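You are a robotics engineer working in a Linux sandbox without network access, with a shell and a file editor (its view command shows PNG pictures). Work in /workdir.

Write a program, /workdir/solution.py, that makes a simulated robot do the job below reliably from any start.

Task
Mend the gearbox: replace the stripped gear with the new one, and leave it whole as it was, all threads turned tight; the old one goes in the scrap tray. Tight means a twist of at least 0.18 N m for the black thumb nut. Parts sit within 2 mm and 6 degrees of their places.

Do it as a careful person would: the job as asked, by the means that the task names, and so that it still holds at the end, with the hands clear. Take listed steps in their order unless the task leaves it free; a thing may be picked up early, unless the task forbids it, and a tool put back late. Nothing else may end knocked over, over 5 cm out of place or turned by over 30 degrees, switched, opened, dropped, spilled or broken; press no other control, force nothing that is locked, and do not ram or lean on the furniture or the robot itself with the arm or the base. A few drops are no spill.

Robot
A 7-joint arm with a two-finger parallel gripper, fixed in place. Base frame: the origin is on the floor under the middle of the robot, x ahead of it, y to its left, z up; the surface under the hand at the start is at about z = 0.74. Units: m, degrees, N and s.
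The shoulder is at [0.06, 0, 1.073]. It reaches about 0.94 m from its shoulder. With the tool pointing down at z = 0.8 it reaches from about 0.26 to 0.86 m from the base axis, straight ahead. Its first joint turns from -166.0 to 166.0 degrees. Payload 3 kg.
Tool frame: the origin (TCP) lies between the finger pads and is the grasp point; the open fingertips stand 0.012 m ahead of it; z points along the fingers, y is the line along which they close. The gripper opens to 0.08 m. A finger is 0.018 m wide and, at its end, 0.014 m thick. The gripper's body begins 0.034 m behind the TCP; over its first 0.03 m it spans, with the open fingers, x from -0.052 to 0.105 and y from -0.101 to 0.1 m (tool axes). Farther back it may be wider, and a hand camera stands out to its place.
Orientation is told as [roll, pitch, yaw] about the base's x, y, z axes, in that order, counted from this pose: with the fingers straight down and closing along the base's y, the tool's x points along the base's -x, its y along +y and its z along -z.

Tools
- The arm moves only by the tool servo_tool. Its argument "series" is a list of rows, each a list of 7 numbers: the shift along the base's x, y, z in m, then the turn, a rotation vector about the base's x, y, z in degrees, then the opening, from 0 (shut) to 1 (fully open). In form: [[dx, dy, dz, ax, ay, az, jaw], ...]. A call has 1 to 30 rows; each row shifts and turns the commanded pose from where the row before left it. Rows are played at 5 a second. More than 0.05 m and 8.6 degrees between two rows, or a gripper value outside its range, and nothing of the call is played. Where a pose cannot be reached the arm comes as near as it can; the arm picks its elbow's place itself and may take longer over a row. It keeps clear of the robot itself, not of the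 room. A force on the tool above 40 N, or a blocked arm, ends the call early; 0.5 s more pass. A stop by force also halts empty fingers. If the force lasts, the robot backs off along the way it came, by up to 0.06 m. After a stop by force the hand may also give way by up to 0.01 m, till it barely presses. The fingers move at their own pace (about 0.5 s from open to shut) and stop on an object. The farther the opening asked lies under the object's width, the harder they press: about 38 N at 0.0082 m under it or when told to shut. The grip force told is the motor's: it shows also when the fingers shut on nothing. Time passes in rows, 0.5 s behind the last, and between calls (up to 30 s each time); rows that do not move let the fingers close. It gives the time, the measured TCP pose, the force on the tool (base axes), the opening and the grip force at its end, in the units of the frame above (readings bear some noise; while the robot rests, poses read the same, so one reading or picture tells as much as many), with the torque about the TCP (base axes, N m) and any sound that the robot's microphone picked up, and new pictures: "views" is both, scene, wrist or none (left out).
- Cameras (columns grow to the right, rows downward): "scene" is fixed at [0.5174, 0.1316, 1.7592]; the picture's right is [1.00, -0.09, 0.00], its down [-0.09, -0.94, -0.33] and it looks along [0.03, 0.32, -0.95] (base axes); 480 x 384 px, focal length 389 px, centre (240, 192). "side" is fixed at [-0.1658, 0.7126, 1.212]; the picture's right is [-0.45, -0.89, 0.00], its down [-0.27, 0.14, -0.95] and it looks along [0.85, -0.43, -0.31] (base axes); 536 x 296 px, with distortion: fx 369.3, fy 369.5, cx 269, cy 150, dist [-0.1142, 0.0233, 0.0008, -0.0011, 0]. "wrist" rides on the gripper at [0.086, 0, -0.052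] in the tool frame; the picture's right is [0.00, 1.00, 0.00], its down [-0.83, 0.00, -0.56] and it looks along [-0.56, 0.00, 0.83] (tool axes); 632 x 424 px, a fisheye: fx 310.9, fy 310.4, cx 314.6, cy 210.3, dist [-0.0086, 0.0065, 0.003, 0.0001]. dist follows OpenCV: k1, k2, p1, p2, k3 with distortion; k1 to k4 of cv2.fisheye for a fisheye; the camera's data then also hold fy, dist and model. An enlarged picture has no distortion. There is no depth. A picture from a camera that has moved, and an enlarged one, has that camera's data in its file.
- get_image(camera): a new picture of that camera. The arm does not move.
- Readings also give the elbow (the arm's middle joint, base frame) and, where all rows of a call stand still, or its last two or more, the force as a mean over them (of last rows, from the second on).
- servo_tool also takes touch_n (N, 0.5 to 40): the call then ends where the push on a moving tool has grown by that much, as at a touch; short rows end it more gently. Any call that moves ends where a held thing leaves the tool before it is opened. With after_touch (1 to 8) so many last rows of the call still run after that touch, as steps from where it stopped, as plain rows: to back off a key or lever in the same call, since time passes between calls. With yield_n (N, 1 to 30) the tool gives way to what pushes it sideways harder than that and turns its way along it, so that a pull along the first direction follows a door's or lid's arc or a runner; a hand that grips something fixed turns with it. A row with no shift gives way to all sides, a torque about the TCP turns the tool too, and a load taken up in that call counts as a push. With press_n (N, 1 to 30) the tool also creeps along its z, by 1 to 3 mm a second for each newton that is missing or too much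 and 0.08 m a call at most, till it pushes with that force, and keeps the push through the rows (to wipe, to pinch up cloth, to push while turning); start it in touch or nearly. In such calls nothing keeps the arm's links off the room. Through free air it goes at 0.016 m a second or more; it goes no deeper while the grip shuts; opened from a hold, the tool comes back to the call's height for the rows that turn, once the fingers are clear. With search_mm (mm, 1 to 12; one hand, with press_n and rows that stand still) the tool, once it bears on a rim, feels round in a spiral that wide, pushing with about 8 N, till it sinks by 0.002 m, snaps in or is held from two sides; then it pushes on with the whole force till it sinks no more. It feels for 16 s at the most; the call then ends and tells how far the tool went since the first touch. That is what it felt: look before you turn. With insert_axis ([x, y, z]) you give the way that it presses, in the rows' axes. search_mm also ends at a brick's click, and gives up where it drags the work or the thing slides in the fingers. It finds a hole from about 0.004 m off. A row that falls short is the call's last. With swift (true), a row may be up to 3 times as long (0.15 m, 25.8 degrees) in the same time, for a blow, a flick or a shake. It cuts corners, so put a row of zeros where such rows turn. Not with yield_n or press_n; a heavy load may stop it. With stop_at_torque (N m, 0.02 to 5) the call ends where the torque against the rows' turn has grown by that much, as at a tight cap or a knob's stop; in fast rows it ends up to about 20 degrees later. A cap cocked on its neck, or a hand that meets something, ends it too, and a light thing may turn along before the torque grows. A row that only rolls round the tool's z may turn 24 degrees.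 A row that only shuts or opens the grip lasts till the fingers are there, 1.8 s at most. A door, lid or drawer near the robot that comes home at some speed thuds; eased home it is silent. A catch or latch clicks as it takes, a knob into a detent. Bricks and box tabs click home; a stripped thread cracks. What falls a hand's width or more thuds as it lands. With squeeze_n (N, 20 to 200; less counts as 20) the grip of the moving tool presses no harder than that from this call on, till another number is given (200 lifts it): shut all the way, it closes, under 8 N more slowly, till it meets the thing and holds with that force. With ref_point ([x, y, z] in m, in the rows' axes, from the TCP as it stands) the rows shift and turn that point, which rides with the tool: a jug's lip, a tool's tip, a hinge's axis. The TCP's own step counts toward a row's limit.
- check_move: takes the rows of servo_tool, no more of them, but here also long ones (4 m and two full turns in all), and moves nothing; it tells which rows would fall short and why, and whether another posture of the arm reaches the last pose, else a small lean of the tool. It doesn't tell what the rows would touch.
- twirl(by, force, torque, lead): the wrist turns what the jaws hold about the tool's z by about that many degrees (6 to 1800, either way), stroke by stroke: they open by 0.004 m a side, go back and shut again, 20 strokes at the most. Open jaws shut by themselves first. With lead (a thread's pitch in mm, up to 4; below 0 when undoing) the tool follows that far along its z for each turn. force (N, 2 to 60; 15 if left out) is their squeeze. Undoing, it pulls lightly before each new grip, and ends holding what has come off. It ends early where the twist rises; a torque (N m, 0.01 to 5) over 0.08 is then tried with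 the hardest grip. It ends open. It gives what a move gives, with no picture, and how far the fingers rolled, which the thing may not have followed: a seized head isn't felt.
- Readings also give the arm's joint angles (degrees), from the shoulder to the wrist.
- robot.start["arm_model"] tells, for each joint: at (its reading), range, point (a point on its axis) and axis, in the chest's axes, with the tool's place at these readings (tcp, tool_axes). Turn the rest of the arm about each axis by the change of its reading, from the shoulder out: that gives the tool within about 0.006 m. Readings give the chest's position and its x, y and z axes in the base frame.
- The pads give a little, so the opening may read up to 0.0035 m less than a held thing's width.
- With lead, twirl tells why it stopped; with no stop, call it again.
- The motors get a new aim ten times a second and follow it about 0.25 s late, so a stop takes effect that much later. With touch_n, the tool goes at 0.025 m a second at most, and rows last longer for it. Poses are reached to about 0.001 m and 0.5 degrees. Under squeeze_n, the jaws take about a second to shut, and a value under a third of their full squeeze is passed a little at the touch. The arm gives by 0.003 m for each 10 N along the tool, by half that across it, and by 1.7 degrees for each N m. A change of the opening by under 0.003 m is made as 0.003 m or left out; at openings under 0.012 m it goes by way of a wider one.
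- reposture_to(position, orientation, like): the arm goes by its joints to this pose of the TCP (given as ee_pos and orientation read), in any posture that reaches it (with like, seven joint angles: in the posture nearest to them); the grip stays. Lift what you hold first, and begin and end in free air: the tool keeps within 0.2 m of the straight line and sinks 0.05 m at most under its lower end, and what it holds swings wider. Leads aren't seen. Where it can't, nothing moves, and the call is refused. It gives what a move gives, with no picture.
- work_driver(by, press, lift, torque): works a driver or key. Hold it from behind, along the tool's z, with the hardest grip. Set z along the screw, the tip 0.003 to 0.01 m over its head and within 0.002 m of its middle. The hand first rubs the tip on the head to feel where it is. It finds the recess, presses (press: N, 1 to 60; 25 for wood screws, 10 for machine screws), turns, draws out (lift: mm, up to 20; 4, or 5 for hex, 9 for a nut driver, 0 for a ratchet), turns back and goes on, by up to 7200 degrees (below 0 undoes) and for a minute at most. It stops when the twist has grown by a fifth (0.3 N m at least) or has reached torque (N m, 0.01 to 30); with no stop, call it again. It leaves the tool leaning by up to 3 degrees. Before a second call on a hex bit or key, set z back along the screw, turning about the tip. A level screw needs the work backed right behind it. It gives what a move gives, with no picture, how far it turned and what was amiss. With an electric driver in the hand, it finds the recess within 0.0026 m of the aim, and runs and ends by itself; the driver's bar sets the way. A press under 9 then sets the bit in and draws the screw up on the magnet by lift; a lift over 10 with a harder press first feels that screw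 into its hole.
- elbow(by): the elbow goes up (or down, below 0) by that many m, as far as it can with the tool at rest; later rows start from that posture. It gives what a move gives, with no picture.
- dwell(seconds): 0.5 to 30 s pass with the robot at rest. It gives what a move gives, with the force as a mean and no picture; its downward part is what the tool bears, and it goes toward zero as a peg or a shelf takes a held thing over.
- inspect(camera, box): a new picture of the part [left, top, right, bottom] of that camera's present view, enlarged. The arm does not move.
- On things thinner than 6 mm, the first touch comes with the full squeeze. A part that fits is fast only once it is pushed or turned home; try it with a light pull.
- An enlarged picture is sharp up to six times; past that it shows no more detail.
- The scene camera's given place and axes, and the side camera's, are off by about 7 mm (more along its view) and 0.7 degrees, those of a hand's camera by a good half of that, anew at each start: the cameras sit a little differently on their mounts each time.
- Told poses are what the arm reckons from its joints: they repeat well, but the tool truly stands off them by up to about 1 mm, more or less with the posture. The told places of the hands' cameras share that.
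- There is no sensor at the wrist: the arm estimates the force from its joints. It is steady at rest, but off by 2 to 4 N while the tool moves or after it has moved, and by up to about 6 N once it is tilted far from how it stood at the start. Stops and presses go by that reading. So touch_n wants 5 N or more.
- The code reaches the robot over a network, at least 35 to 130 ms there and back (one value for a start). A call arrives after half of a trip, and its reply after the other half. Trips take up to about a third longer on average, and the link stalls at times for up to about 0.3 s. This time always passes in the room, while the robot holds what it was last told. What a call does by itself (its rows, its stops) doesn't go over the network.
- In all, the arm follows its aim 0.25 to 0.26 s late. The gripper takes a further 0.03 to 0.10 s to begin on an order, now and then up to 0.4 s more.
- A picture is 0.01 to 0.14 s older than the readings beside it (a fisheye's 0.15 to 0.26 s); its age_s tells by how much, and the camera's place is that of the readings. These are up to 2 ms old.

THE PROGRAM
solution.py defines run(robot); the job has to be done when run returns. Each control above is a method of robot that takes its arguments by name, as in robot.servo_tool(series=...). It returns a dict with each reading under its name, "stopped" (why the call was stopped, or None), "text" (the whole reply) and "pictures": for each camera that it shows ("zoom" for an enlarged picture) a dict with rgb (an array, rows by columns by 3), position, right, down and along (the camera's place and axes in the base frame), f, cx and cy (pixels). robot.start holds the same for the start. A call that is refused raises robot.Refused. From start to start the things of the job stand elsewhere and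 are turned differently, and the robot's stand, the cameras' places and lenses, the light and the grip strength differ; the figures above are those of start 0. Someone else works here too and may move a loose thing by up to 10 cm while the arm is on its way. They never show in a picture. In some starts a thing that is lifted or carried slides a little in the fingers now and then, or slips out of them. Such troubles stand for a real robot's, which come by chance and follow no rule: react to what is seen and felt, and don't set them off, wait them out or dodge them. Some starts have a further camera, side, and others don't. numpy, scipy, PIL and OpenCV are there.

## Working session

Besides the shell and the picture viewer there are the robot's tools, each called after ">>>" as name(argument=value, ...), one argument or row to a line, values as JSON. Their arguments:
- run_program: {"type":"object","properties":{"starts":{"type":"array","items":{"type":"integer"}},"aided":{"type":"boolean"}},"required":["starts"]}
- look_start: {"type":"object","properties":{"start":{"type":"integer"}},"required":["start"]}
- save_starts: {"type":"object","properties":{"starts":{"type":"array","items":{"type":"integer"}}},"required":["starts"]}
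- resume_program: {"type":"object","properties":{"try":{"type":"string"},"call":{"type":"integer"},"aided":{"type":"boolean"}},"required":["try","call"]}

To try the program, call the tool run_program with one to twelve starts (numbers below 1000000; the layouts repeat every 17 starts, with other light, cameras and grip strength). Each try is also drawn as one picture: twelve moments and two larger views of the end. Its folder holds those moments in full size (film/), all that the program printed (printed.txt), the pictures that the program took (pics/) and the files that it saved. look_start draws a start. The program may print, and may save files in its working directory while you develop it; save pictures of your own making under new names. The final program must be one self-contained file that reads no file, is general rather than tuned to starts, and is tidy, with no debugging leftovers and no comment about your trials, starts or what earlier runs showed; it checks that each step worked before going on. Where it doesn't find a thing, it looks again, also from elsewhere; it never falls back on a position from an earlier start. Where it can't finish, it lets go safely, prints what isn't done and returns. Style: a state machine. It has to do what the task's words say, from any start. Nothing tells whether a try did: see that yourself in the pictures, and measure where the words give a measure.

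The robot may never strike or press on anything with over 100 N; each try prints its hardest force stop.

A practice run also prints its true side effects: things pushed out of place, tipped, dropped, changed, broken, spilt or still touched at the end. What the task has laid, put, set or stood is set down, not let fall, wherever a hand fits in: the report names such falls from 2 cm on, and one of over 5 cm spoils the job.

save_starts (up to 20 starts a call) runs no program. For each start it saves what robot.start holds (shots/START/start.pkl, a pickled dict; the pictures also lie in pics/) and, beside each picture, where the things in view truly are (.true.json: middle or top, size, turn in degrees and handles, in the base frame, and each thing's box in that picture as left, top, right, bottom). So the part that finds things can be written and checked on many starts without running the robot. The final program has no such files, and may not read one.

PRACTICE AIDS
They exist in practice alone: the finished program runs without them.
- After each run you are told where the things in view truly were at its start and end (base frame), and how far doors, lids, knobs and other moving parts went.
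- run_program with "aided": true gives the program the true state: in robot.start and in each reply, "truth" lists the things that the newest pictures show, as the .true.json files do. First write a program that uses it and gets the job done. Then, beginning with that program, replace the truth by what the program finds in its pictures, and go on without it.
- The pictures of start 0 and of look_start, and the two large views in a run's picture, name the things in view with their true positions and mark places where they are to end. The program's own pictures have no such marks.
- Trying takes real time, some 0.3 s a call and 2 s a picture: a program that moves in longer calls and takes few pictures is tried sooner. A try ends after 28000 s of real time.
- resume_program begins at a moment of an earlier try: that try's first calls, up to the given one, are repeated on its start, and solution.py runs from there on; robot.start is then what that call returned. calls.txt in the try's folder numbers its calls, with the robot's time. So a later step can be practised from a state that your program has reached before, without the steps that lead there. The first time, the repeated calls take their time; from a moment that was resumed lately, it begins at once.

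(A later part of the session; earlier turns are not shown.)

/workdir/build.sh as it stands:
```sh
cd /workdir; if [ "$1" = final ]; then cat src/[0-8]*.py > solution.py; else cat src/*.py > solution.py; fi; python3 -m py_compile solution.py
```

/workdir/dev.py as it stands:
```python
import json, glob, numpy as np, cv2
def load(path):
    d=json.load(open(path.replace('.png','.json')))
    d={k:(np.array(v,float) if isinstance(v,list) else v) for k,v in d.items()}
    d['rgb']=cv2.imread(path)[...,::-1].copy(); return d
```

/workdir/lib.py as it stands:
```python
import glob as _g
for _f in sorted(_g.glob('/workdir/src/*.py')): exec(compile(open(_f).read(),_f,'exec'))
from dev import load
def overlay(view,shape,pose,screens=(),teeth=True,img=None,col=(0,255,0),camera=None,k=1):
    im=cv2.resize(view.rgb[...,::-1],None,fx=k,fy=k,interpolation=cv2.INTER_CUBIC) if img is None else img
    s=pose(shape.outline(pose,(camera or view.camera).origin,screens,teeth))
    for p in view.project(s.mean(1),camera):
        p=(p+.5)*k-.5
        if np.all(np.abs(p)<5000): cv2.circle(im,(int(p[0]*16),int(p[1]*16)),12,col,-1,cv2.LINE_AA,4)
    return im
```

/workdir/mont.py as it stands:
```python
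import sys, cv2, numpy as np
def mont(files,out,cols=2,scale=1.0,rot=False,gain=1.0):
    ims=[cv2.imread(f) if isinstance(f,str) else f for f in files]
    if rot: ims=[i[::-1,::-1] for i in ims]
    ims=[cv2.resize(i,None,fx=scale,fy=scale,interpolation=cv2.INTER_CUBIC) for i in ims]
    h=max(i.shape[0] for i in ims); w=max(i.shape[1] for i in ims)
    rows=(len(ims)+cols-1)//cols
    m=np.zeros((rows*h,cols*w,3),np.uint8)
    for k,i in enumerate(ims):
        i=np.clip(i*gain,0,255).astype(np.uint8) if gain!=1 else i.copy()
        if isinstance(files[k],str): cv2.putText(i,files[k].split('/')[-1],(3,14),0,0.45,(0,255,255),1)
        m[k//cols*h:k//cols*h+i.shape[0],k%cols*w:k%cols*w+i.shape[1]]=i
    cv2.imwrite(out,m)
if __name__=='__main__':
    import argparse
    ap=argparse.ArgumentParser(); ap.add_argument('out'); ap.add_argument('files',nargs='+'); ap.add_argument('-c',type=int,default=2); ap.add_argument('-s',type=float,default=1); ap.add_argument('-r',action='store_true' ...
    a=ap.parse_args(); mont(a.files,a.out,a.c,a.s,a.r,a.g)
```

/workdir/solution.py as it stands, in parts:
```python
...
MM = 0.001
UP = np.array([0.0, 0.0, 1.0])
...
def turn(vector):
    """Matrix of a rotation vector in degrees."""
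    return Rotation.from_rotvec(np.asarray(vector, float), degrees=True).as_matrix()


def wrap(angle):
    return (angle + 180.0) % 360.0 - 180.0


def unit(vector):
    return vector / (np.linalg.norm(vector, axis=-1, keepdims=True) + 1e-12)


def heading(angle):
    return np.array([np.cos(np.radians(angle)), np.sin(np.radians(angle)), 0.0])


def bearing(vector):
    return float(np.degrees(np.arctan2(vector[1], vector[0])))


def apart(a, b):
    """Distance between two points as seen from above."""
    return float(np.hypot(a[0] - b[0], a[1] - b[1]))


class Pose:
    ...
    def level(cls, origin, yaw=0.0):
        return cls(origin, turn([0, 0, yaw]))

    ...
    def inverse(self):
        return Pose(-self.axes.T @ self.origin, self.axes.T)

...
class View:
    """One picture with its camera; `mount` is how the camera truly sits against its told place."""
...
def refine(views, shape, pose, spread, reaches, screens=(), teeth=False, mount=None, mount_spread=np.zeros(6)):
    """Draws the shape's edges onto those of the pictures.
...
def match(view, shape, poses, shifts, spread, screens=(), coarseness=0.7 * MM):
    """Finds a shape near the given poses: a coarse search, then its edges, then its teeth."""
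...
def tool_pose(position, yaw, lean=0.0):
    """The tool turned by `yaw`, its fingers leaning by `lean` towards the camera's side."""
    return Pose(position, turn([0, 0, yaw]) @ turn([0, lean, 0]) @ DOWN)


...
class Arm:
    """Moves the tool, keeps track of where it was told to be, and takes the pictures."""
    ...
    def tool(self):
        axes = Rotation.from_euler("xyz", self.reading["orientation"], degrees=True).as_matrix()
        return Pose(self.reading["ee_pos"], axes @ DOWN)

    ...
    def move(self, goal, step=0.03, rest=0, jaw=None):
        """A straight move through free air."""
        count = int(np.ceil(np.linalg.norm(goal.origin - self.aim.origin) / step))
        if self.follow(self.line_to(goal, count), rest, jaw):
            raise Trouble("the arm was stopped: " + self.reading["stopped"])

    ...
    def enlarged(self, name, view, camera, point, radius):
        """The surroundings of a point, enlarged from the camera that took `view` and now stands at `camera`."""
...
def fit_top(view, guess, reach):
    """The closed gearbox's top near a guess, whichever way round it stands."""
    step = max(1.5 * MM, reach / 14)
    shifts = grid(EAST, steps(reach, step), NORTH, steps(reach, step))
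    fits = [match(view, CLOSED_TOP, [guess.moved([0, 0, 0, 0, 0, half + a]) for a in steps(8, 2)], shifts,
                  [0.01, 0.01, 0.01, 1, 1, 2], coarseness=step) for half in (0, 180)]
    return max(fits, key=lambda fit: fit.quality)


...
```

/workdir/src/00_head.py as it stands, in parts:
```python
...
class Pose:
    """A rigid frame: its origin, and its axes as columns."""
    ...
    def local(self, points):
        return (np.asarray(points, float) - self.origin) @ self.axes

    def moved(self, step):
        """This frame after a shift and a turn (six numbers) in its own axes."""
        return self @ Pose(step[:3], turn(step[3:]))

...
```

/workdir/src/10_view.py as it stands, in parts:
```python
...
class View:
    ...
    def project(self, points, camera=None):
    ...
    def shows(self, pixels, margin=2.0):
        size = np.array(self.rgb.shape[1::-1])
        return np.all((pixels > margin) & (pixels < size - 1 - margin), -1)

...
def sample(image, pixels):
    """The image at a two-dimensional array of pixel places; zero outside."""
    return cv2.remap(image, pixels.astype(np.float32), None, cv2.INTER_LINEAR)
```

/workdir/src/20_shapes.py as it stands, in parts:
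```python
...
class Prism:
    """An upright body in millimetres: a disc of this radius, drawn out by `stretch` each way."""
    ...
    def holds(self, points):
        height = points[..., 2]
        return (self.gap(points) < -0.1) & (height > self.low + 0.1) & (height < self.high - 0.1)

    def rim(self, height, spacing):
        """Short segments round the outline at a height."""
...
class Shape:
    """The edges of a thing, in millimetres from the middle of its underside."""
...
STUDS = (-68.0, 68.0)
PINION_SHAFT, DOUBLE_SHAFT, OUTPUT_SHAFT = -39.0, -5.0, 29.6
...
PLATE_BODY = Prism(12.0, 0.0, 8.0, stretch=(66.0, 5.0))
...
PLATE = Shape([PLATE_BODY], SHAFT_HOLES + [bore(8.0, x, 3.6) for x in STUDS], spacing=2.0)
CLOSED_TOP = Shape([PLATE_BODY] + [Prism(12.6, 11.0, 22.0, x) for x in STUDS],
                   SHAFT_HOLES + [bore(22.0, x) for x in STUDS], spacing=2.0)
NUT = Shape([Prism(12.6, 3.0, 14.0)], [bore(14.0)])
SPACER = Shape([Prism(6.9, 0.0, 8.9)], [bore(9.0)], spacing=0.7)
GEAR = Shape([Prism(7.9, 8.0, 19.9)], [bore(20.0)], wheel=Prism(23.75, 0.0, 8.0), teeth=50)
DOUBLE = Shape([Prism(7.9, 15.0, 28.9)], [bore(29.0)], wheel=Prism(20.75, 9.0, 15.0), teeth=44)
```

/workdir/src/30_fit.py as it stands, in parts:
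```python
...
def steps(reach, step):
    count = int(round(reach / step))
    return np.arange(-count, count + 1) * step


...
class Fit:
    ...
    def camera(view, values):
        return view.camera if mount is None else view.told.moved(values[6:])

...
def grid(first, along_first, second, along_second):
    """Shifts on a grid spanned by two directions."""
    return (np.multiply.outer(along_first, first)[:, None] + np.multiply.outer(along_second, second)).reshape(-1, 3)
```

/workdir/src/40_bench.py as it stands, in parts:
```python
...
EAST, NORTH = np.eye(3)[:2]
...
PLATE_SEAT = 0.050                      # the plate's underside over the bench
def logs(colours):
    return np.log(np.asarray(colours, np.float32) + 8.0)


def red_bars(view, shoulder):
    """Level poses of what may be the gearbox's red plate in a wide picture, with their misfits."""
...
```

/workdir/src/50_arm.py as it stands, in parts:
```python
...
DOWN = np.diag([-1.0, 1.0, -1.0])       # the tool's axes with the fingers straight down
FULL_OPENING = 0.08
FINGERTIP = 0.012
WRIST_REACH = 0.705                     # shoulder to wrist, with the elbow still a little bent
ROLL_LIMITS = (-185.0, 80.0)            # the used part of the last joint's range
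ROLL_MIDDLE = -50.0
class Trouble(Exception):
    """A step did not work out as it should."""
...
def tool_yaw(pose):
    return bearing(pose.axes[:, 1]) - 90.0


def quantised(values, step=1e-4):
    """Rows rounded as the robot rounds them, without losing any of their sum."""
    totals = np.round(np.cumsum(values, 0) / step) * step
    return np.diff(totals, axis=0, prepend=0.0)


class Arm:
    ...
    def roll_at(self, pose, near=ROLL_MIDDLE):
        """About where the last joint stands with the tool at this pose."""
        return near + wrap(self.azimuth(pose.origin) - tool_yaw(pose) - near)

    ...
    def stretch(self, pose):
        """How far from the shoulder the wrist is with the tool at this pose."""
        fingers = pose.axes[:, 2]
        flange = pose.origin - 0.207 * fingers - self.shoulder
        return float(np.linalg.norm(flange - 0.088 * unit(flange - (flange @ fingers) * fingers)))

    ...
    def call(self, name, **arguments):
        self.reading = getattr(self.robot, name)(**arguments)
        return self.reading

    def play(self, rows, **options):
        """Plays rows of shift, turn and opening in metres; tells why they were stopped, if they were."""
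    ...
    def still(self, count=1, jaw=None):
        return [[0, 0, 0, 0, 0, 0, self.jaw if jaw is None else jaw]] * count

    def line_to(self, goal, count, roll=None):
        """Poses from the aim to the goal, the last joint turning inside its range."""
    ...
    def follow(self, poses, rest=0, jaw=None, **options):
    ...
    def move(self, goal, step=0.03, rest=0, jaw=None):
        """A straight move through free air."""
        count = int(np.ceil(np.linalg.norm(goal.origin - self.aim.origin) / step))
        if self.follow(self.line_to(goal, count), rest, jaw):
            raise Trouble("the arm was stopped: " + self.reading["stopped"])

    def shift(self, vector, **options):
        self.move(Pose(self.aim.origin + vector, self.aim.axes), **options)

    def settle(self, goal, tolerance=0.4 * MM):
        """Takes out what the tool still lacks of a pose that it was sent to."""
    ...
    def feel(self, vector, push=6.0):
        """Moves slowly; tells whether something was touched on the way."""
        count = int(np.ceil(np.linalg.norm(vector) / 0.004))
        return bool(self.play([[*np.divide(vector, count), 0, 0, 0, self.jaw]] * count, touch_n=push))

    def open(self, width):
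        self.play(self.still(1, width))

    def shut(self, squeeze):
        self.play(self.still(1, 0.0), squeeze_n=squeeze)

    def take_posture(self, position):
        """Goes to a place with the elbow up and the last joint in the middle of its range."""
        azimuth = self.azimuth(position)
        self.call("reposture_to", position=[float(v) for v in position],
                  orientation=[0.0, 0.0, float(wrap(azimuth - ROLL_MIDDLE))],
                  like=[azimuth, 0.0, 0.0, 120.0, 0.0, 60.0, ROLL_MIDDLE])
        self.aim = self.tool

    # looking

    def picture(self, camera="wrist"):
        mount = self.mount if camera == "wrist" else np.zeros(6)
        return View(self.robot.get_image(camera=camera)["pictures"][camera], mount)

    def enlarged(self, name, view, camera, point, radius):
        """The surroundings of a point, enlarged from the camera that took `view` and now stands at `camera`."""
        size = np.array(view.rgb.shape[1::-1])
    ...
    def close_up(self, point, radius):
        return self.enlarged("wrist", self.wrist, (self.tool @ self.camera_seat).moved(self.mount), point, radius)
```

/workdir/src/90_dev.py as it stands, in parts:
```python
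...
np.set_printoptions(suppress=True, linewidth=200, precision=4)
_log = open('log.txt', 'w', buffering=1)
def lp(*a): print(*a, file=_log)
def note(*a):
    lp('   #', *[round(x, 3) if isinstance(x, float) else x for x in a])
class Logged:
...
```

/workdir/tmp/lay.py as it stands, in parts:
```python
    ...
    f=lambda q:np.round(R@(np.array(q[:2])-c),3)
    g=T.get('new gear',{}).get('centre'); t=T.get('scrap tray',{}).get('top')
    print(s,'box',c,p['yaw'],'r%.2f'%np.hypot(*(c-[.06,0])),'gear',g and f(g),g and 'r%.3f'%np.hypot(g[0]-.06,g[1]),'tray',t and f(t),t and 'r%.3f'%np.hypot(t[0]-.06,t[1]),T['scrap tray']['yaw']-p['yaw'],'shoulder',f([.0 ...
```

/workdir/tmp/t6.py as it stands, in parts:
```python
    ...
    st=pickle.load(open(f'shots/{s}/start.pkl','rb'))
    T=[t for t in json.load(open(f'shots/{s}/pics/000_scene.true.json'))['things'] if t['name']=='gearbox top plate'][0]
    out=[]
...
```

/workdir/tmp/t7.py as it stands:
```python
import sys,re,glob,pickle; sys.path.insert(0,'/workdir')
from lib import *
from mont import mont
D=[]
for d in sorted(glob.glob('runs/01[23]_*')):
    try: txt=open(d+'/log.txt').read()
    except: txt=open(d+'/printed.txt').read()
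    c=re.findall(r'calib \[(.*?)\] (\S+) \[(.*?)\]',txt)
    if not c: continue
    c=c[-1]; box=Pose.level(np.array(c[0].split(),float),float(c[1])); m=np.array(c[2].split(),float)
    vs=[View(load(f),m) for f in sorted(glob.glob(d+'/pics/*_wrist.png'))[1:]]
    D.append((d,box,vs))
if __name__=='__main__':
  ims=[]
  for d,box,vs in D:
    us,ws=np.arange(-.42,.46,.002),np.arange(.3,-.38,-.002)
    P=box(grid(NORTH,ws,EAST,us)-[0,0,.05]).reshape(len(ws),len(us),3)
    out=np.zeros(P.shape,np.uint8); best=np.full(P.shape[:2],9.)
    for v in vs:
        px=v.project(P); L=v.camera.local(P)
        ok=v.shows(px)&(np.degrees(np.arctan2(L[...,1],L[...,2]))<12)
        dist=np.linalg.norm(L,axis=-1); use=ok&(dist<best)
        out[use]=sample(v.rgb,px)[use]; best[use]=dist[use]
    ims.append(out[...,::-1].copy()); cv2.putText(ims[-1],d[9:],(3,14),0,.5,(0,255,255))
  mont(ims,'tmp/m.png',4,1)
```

View /workdir/tmp/m.png

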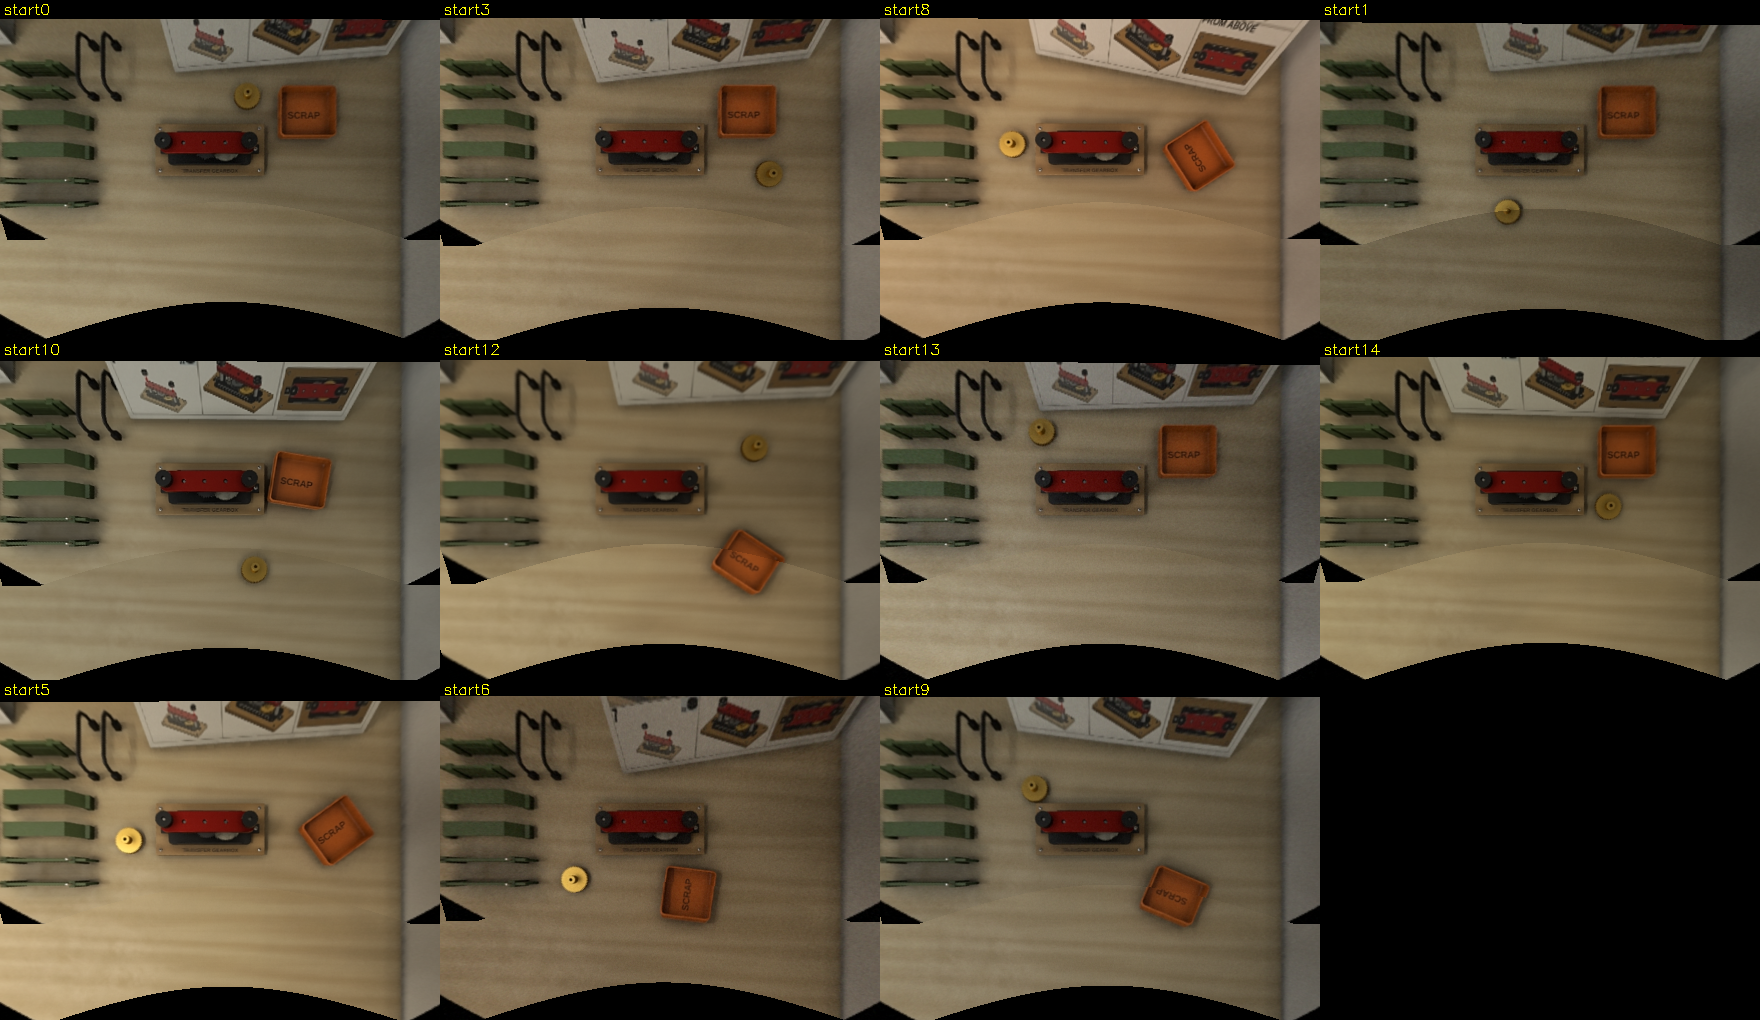

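```bash
cd /workdir && cat >> src/40_bench.py <<'E'

class Chart:
    """The bench round the gearbox from above, in cells along and across the gearbox's plate."""

    CELL = 0.002

    def __init__(self, frame):
        self.frame = frame
        self.axis = steps(0.44, self.CELL)
        size = len(self.axis)
        self.points = frame(grid(NORTH, self.axis, EAST, self.axis)).reshape(size, size, 3)
        self.tints = np.zeros((size, size, 3), np.float32)
        self.eyes = np.full((size, size, 3), np.inf)

    @property
    def seen(self):
        return np.isfinite(self.eyes[..., 0])

    def add(self, view):
        """Enters a wrist picture as redness, yellowness and brightness against the bare bench."""
        pixels, rays = view.project(self.points), view.camera.local(self.points)
        shown = view.shows(pixels) & (rays[..., 1] < 0.2 * rays[..., 2])    # short of the fingers
        colours = logs(cv2.GaussianBlur(sample(cv2.GaussianBlur(view.rgb, (0, 0), 0.8), pixels), (0, 0), 0.7))
        red, green, blue = np.moveaxis(colours, -1, 0)
        tints = np.dstack([red - green, green - blue, green])
        x, y, _ = np.moveaxis(self.points - view.camera.origin, -1, 0)
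        bare = shown & (np.hypot(x, y) < 0.3)
        tints -= np.median(tints[bare], 0)
        terms = np.dstack([np.ones_like(x), x, y, x * x, x * y, y * y])
        for slack in (1.0, 0.7, 0.6):
            bare = shown & np.all(np.abs(tints) < slack * np.array([0.08, 0.1, 0.4]), -1)
            tints -= terms @ np.linalg.lstsq(terms[bare][::5], tints[bare][::5], rcond=None)[0]
        distance = np.linalg.norm(self.points - self.eyes, axis=-1)
        nearer = shown & (np.linalg.norm(rays, axis=-1) < distance)
        self.tints[nearer], self.eyes[nearer] = tints[nearer], view.camera.origin

E
cat > tmp/t8.py <<'E'
import sys; sys.path.insert(0,'/workdir'); sys.path.insert(0,'/workdir/tmp')
from t7 import *
import time
ims=[]
for d,box,vs in [D[i] for i in (0,2,4,6,9,10)]:
    t=time.time(); c=Chart(box.moved([0,0,-.05,0,0,0]))
    for v in vs: c.add(v)
    T=c.tints[370:60:-1]
    for k,g in enumerate((400,400,128)): ims.append(np.repeat(np.clip(128+g*T[...,k:k+1],0,255).astype(np.uint8),3,2))
print(time.time()-t)
mont(ims,'tmp/m.png',3,0.9)
import json
for d,box,vs in D:
    c=Chart(box.moved([0,0,-.05,0,0,0]))
    for v in vs: c.add(v)
    s=d.split('start')[1]; T={t['name']:t for t in json.load(open(f'shots/{s}/pics/000_scene.true.json'))['things']}
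    o=[]
    for p,r in ((T['new gear']['centre'],.02),(T['scrap tray']['top'],.04)):
        m=np.hypot(*(c.points[...,:2]-p[:2]).transpose(2,0,1))<r
        o.append(np.percentile(c.tints[m],[10,50,90],axis=0).T.round(2).tolist())
    print(s,str(o).replace('0000000','')[:0],*[np.round(x,2).tolist() for x in o])
E
python3 tmp/t8.py
```

```text
0.1590869426727295
0  [[0.11, 0.12, 0.17], [0.49, 0.53, 0.63], [-0.29, -0.15, -0.11]] [[0.48, 0.51, 0.53], [0.37, 0.47, 0.52], [-0.7, -0.46, -0.35]]
3  [[0.11, 0.13, 0.17], [0.49, 0.55, 0.66], [-0.39, -0.22, -0.16]] [[0.48, 0.51, 0.53], [0.37, 0.48, 0.52], [-0.66, -0.44, -0.34]]
8  [[0.07, 0.08, 0.13], [0.44, 0.49, 0.58], [-0.13, 0.17, 0.3]] [[0.49, 0.52, 0.54], [0.43, 0.52, 0.56], [-0.72, -0.5, -0.39]]
1  [[0.09, 0.11, 0.15], [0.47, 0.51, 0.59], [-0.3, -0.13, 0.08]] [[0.48, 0.51, 0.53], [0.4, 0.5, 0.55], [-0.68, -0.45, -0.35]]
10  [[0.11, 0.12, 0.14], [0.49, 0.53, 0.59], [-0.35, -0.27, -0.22]] [[0.47, 0.5, 0.52], [0.34, 0.45, 0.49], [-0.71, -0.47, -0.33]]Traceback (most recent call last):
  File "/workdir/tmp/t8.py", line 18, in <module>
    for p,r in ((T['new gear']['centre'],.02),(T['scrap tray']['top'],.04)):
                                               ~~~~~~~~~~~~~~~^^^^^^^
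KeyError: 'top'
```

View /workdir/tmp/m.png

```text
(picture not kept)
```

```bash
cd /workdir
cat > tmp/e2.py <<'E'

def run(robot):
    robot=Logged(robot); arm=Arm(robot)
    side=View(robot.start['pictures']['side']); c=side.camera.origin
    p=np.array([0.5,0.1,1.0]); a=bearing(p-c); lp(c,a)
    for yaw,jaw in ((a+90,0.03),(a,0.03),(a,0.08)):
        arm.move(tool_pose(p,yaw),rest=2,jaw=jaw); arm.enlarged('side',side,side.camera,p+0.09*UP,0.15)
        lp('POSE',arm.tool.origin.tolist(),arm.tool.axes.tolist())
E
cat src/*.py tmp/e2.py > solution.py
```

```text
(no output)
```

>>> run_program(
  starts=[8],
  aided=true,
)

```text
start 8: the program ran to its end; ended at 7 s after 6 calls; force stops 0; side effects: none; picture: runs/014_start8/film.png
truly, at the start (base frame, m): new gear middle [0.651, 0.14, 0.75], turned -170.0 degrees; double gear middle [0.64, -0.007, 0.774], turned -90.0 degrees; input pinion middle [0.64, 0.027, 0.774], turned -90.0 degrees; gearbox top plate middle [0.64, -0.012, 0.794], turned -90.0 degrees; black thumb nut middle [0.64, 0.056, 0.805], turned -90.0 degrees; black thumb nut middle [0.64, -0.08, 0.805], turned -90.0 degrees; stripped gear middle [0.64, -0.042, 0.77], turned -90.0 degrees; scrap tray top [0.625, -0.22, 0.744], turned 33.0 degrees; long side board middle [0.535, 0.298, 0.761], turned -90.0 degrees
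truly, at the end (base frame, m): new gear middle [0.651, 0.14, 0.75], turned -170.0 degrees; double gear middle [0.64, -0.007, 0.774], turned -90.0 degrees; input pinion middle [0.64, 0.027, 0.774], turned -90.0 degrees; gearbox top plate middle [0.64, -0.012, 0.794], turned -90.0 degrees; black thumb nut middle [0.64, 0.056, 0.805], turned -90.0 degrees; black thumb nut middle [0.64, -0.08, 0.805], turned -90.0 degrees; stripped gear middle [0.64, -0.042, 0.77], turned -90.0 degrees; scrap tray top [0.625, -0.22, 0.744], turned 33.0 degrees; long side board middle [0.535, 0.298, 0.761], turned -90.0 degrees; long side board middle [0.579, 0.298, 0.761], turned -90.0 degrees; mudguard middle [0.635, 0.303, 0.756], turned -90.0 degrees; mudguard middle [0.693, 0.303, 0.756], turned -90.0 degrees; canopy hoop middle [0.795, 0.172, 0.763], turned -90.0 degrees; canopy hoop middle [0.795, 0.216, 0.763], turned -90.0 degrees; short end board middle [0.747, 0.313, 0.756], turned 0.0 degrees; scrap tray middle [0.625, -0.22, 0.751], turned 33.0 degrees
```

```bash
cd /workdir && cat > tmp/t9.py <<'E'
import sys,glob; sys.path.insert(0,'/workdir')
from lib import *
from mont import mont
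d='runs/014_start8'
L=[l[5:] for l in open(d+'/log.txt') if l.startswith('POSE')]
ims=[]
for k,(f,l) in enumerate(zip(sorted(glob.glob(d+'/pics/*zoom.png')),L)):
    i=l.index(']')+1; T=Pose(eval(l[:i]),eval(l[i:])); v=View(load(f))
    im=cv2.resize(v.rgb[...,::-1],None,fx=1.6,fy=1.6,interpolation=cv2.INTER_CUBIC)
    for a in np.arange(-.12,.121,.02):
        for z in np.arange(.02,-.25,-.02):
            p=(v.project(T([a,0,z] if k==0 else [0,a,z]))+.5)*1.6
            cv2.circle(im,(int(p[0]),int(p[1])),3 if abs(a)<1e-6 or abs(z)<1e-6 else 1,(0,255,0) if a>-1e-6 else (0,0,255),-1)
    ims.append(im); print(T.local(v.camera.origin))
mont(ims,'tmp/m.png',2,1)
E
python3 tmp/t9.py
```

```text
[ 0.0014  0.5677 -0.1257]
[ 0.5672 -0.0012 -0.1266]
[ 0.5672 -0.0012 -0.1265]
```

View /workdir/tmp/m.png

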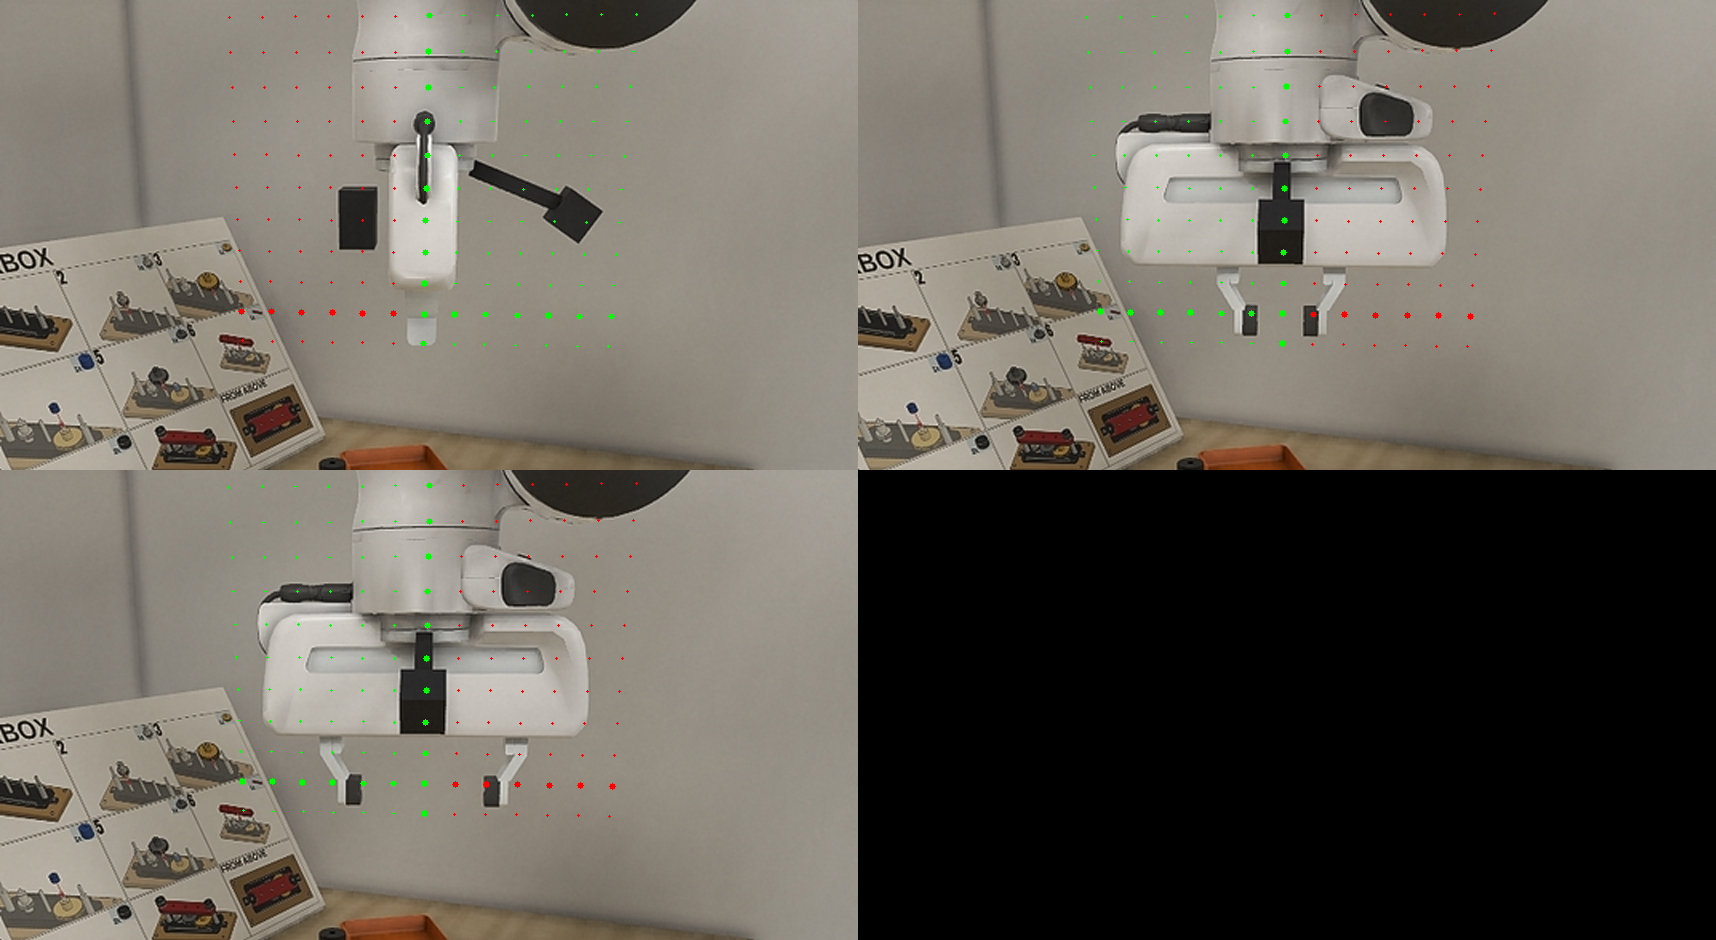

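```bash
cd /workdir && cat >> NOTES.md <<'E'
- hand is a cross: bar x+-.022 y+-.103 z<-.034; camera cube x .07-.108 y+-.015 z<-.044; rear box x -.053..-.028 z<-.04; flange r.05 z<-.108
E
python3 - <<'E'
p='src/20_shapes.py'; s=open(p).read()
s=s.rstrip('\n')+'''
TRAY_BODY = Prism(6.0, 0.0, 22.0, stretch=(46.5, 41.5))
TRAY = Shape([TRAY_BODY], [Prism(3.5, 0.0, 22.0, stretch=(46.5, 41.5))], spacing=3.0)

# The fixed part of the gearbox, from the middle of its plate's underside.
SHAFT_TOP, STUD_TOP = 6.0, 18.0
UPRIGHTS = ([Prism(3.0, -30.0, SHAFT_TOP, x) for x in (PINION_SHAFT, DOUBLE_SHAFT, OUTPUT_SHAFT)]
            + [Prism(3.0, 0.0, STUD_TOP, x) for x in STUDS] + [Prism(6.0, -30.0, 0.0, x) for x in STUDS]
            + [Prism(8.0, -30.0, -1.0, PINION_SHAFT)])
GEARBOX_BULK = [Prism(1.0, -50.0, -38.0, stretch=(105.0, 48.0)), Prism(8.0, -38.0, -22.0, stretch=(84.0, 24.0)),
                Prism(17.0, -22.0, 8.0, stretch=(64.0, 0.0))] + [Prism(13.0, 8.0, 22.0, x) for x in STUDS]

'''
open(p,'w').write(s)

p='src/40_bench.py'; s=open(p).read()
i=s.index('\nclass Chart')
s=s[:i]+'''
class Chart:
    """The bench round the gearbox from above: redness, yellowness and brightness against bare wood."""

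    CELL = 0.002
    AXIS = steps(0.44, CELL)

    def __init__(self, frame):
        self.frame = frame
        size = len(self.AXIS)
        self.points = frame(grid(NORTH, self.AXIS, EAST, self.AXIS)).reshape(size, size, 3)
        self.tints = np.zeros((size, size, 3), np.float32)
        self.seen = np.zeros((size, size), bool)
        self.eyes = self.points + 9.0 * UP

    def add(self, view, carried=None):
        """Enters a wrist picture; `carried` are points of a thing in the hand that blocks the view."""
        pixels, rays = view.project(self.points), view.camera.local(self.points)
        shown = view.shows(pixels) & (unit(rays)[..., 2] > 0.45) & (rays[..., 1] < 0.2 * rays[..., 2])
        if carried is not None:
            blocked = np.zeros(view.rgb.shape[:2], np.uint8)
            cv2.fillConvexPoly(blocked, cv2.convexHull(view.project(carried).astype(np.int32)), 255)
            shown &= sample(cv2.dilate(blocked, np.ones((31, 31))), pixels) == 0
        colours = logs(cv2.GaussianBlur(sample(cv2.GaussianBlur(view.rgb, (0, 0), 0.8), pixels), (0, 0), 0.7))
        red, green, blue = np.moveaxis(colours, -1, 0)
        tints = np.dstack([red - green, green - blue, green])
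        x, y, _ = np.moveaxis(self.points - view.camera.origin, -1, 0)
        tints -= np.median(tints[shown & (np.hypot(x, y) < 0.35)], 0)
        terms = np.dstack([np.ones_like(x), x, y, x * x, x * y, y * y])
        for slack in (1.0, 0.7, 0.6):
            bare = shown & np.all(np.abs(tints) < slack * np.array([0.08, 0.1, 0.4]), -1)
            tints -= terms @ np.linalg.lstsq(terms[bare][::5], tints[bare][::5], rcond=None)[0]
        nearer = shown & (np.linalg.norm(rays, axis=-1) < np.linalg.norm(self.points - self.eyes, axis=-1))
        self.tints[nearer], self.eyes[nearer] = tints[nearer], view.camera.origin
        self.seen |= nearer

    def raised(self, height):
        """For each cell, the point at this height over the bench that the camera saw in its place."""
        rays = self.eyes - self.points
        return self.points + rays * (height / rays[..., 2:])

    def covered(self, pose, body, margin):
        """The cells that a body hides."""
        hidden = np.zeros_like(self.seen)
        for height in np.linspace(body.low, body.high, 3) * MM + pose.origin[2] - self.frame.origin[2]:
            hidden |= body.gap(pose.local(self.raised(height)) / MM) < margin / MM
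        return hidden

    def patches(self, colour, height, ignored):
        """Patches of a colour as (level pose on the bench, length, width), taking them to be this high."""
        mask = ndimage.binary_closing(colour(*np.moveaxis(self.tints, -1, 0)) & self.seen & ~ignored)
        labels, count = ndimage.label(ndimage.binary_opening(ndimage.binary_fill_holes(mask), iterations=2))
        raised, found = self.raised(height), []
        for k in range(1, count + 1):
            middle, sides, angle = cv2.minAreaRect(raised[labels == k][:, :2].astype(np.float32))
            yaw = angle + (0.0 if sides[0] > sides[1] else 90.0)
            found.append((Pose.level([*middle, self.frame.origin[2]], yaw), max(sides), min(sides)))
        return found

    def clutter(self, known):
        """Heights for all that is neither bare bench nor among the known cells.

        Small things count as low; the leaflet and the walls, which are wide and pale, rise steeply.
        """
        red, yellow, bright = np.moveaxis(ndimage.median_filter(self.tints, (3, 3, 1)), -1, 0)
        pale = ndimage.binary_opening((yellow < -0.1) & (bright > -0.6) & ~known, iterations=2)
        odd = (np.abs(red) > 0.1) | (np.abs(yellow) > 0.13) | (bright < -0.7)
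        odd = ndimage.binary_opening(odd & ~known, np.ones((2, 2))) | pale
        labels, _ = ndimage.label(ndimage.binary_closing(odd, iterations=2))
        wide = np.flatnonzero(np.bincount(labels[pale], minlength=1) * self.CELL ** 2 > 0.004)
        tall = np.isin(labels, wide[wide > 0])
        depth = ndimage.distance_transform_edt(tall | ~self.seen) * self.CELL
        return np.where(tall, np.minimum(0.005 + 2.0 * depth, 0.28), 0.045 * odd).astype(np.float32)


class Terrain:
    """How high things stand on the bench, for keeping the hand clear of them."""

    MARGINS = (0.002, 0.008, 0.016)

    def __init__(self, chart, clutter, bodies):
        self.frame = chart.frame
        self.heights = clutter.copy()
        for pose, body in bodies:
            top = pose.origin[2] + body.high * MM - self.frame.origin[2]
            inside = body.gap(pose.local(chart.points) / MM) < 0
            self.heights[inside] = np.maximum(self.heights[inside], top)
        self.room = ndimage.distance_transform_edt(chart.seen & (self.heights == 0)) * Chart.CELL
        self.widened = [cv2.dilate(self.heights, cv2.getStructuringElement(
            cv2.MORPH_ELLIPSE, (2 * round(margin / Chart.CELL) + 1,) * 2)) for margin in self.MARGINS]

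    def cells(self, points):
        local = self.frame.local(points)
        index = np.clip(np.round((local[..., :2] - Chart.AXIS[0]) / Chart.CELL), 0, len(Chart.AXIS) - 1).astype(int)
        return (index[..., 1], index[..., 0]), local[..., 2]

    def crowding(self, points):
        """A cost that grows as points come near things, and steeply as they run into them."""
        cells, height = self.cells(points)
        depths = [np.max((tops[cells] + margin - height) * (tops[cells] > 0))
                  for tops, margin in zip(self.widened, self.MARGINS)]
        return float(np.clip(depths, 0, [1.0, 0.01, 0.01]) @ [4000.0, 600.0, 150.0])

    def lift_needed(self, points, least):
        """How much higher points have to be to pass over things, and at `least` so high over the bench."""
        cells, height = self.cells(points)
        return float(np.max(np.maximum(self.widened[-1][cells] + 0.008, least) - height))

    def room_at(self, points):
        return self.room[self.cells(points)[0]]

'''
open(p,'w').write(s)

p='src/50_arm.py'; s=open(p).read()
s=s.replace('''def quantised(''','''def block(xs, ys, z):
    """Points spread over a level rectangle."""
    spans = [np.linspace(low, high, int(np.ceil((high - low) / 0.008)) + 1) for low, high in (xs, ys)]
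    return grid(EAST, spans[0], NORTH, spans[1]) + z * UP


HAND_BODY = np.concatenate([
    block((-0.022, 0.022), (-0.103, 0.103), -0.034), block((-0.03, 0.03), (-0.103, 0.103), -0.1),
    block((0.07, 0.108), (-0.015, 0.015), -0.044), block((0.02, 0.07), (-0.008, 0.008), -0.06),
    block((-0.053, -0.028), (-0.035, 0.035), -0.04), block((-0.065, 0.065), (-0.08, 0.08), -0.115)[::3]])


def hand_points(opening):
    """The undersides of the hand and its fingers, in the tool's frame."""
    fingers = np.concatenate([block((-0.009, 0.009), (0.0, 0.014), FINGERTIP), block((-0.01, 0.01), (0.014, 0.027), -0.012)])
    fingers = fingers + opening / 2 * NORTH
    return np.concatenate([HAND_BODY, fingers, fingers * [1, -1, 1]])


def quantised(''')
i=s.index('    def take_posture'); j=s.index('    # looking')
s=s[:i]+'''    def roll_rows(self, angle, rise=0.0, pace=23.9):
        """Rows that turn the tool about its own axis, anticlockwise as seen from above."""
        count = int(np.ceil(abs(angle) / pace))
        upward = -self.aim.axes[:, 2]
        return [[*upward * rise / count, *upward * angle / count, self.jaw]] * count

    def take_posture(self, position):
        """Goes to a place in free air, with the elbow up and the last joint in the middle of its range."""
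        azimuth = self.azimuth(position)
        for _ in range(2):
            try:
                self.call("reposture_to", position=[float(v) for v in position],
                          orientation=[0.0, 0.0, float(wrap(azimuth - ROLL_MIDDLE))],
                          like=[azimuth, 0.0, 0.0, 120.0, 0.0, 60.0, ROLL_MIDDLE])
                break
            except self.robot.Refused:
                self.move(tool_pose(position, azimuth - ROLL_MIDDLE), step=0.04)
                self.call("elbow", by=0.1)
                self.aim = self.tool
        self.aim = self.tool

    def finger_screens(self):
        offset = self.opening / MM / 2
        return [(self.tool, Prism(1.0, low, high, y=side * (offset + out + 7), stretch=(8.5, 6.0)))
                for side in (-1, 1) for low, high, out in [(-7.0, 12.5, 0), (-34.0, -7.0, 9)]]

'''+s[j:]
open(p,'w').write(s)
E
cat > src/55_parts.py <<'E'

# ---------------------------------------------------------------------------------- the parts

SEATED, HELD, LOOSE, SCRAPPED, LOST = "on the gearbox", "in the hand", "on the bench", "in the tray", "not found"


def is_yellow(red, yellow, bright):
    return (yellow > 0.25) & (red > -0.08) & (red < 0.3)


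def is_orange(red, yellow, bright):
    return (yellow > 0.22) & (red > 0.3)


def is_red(red, yellow, bright):
    return (yellow < 0.22) & (red > 0.35)


def is_blue(red, yellow, bright):
    return (yellow < -0.35) & (red < -0.25)


def is_dark(red, yellow, bright):
    return (yellow < 0.0) & (yellow > -0.45) & (np.abs(red + 0.1) < 0.2) & ((bright < -0.6) | (yellow < -0.17))


def is_beige(red, yellow, bright):
    return (yellow < -0.04) & (yellow > -0.3) & (red < 0.0) & (bright > -0.6)


@dataclass(eq=False)
class Part:
    name: str
    shape: Shape
    bulk: Prism                 # the room it takes up
    colour: object              # tells its cells in a chart
    width: float = 0.0          # where the fingers take it
    grip_height: float = 0.0    # the tool's height over its underside
    seat_at: tuple = (0.0, 0.0)     # along the plate and over the plate's underside, in mm
    pin_top: float = 0.0        # the top of what it is put on, in mm over the plate's underside
    place: str = SEATED
    pose: Pose = None
    seat: Pose = None
    screwed: bool = False       # for a nut: whether its thread holds it

    @property
    def is_round(self):
        return not any(self.bulk.stretch)

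    @property
    def size(self):
        return tuple(2 * (self.bulk.radius + stretch) * MM for stretch in self.bulk.stretch)

    @property
    def opening(self):
        """How wide the fingers are held to go round it."""
        return self.width + 0.012

    @property
    def hull(self):
        return np.concatenate([self.bulk.rim(z, 6.0)[:, 0] for z in (self.bulk.low, self.bulk.high)]) * MM


def make_parts():
    nuts = [Part(f"{side} thumb nut", NUT, Prism(13.0, 0.0, 14.0), is_dark, 0.0255, 0.0145, (x, 8.0), STUD_TOP,
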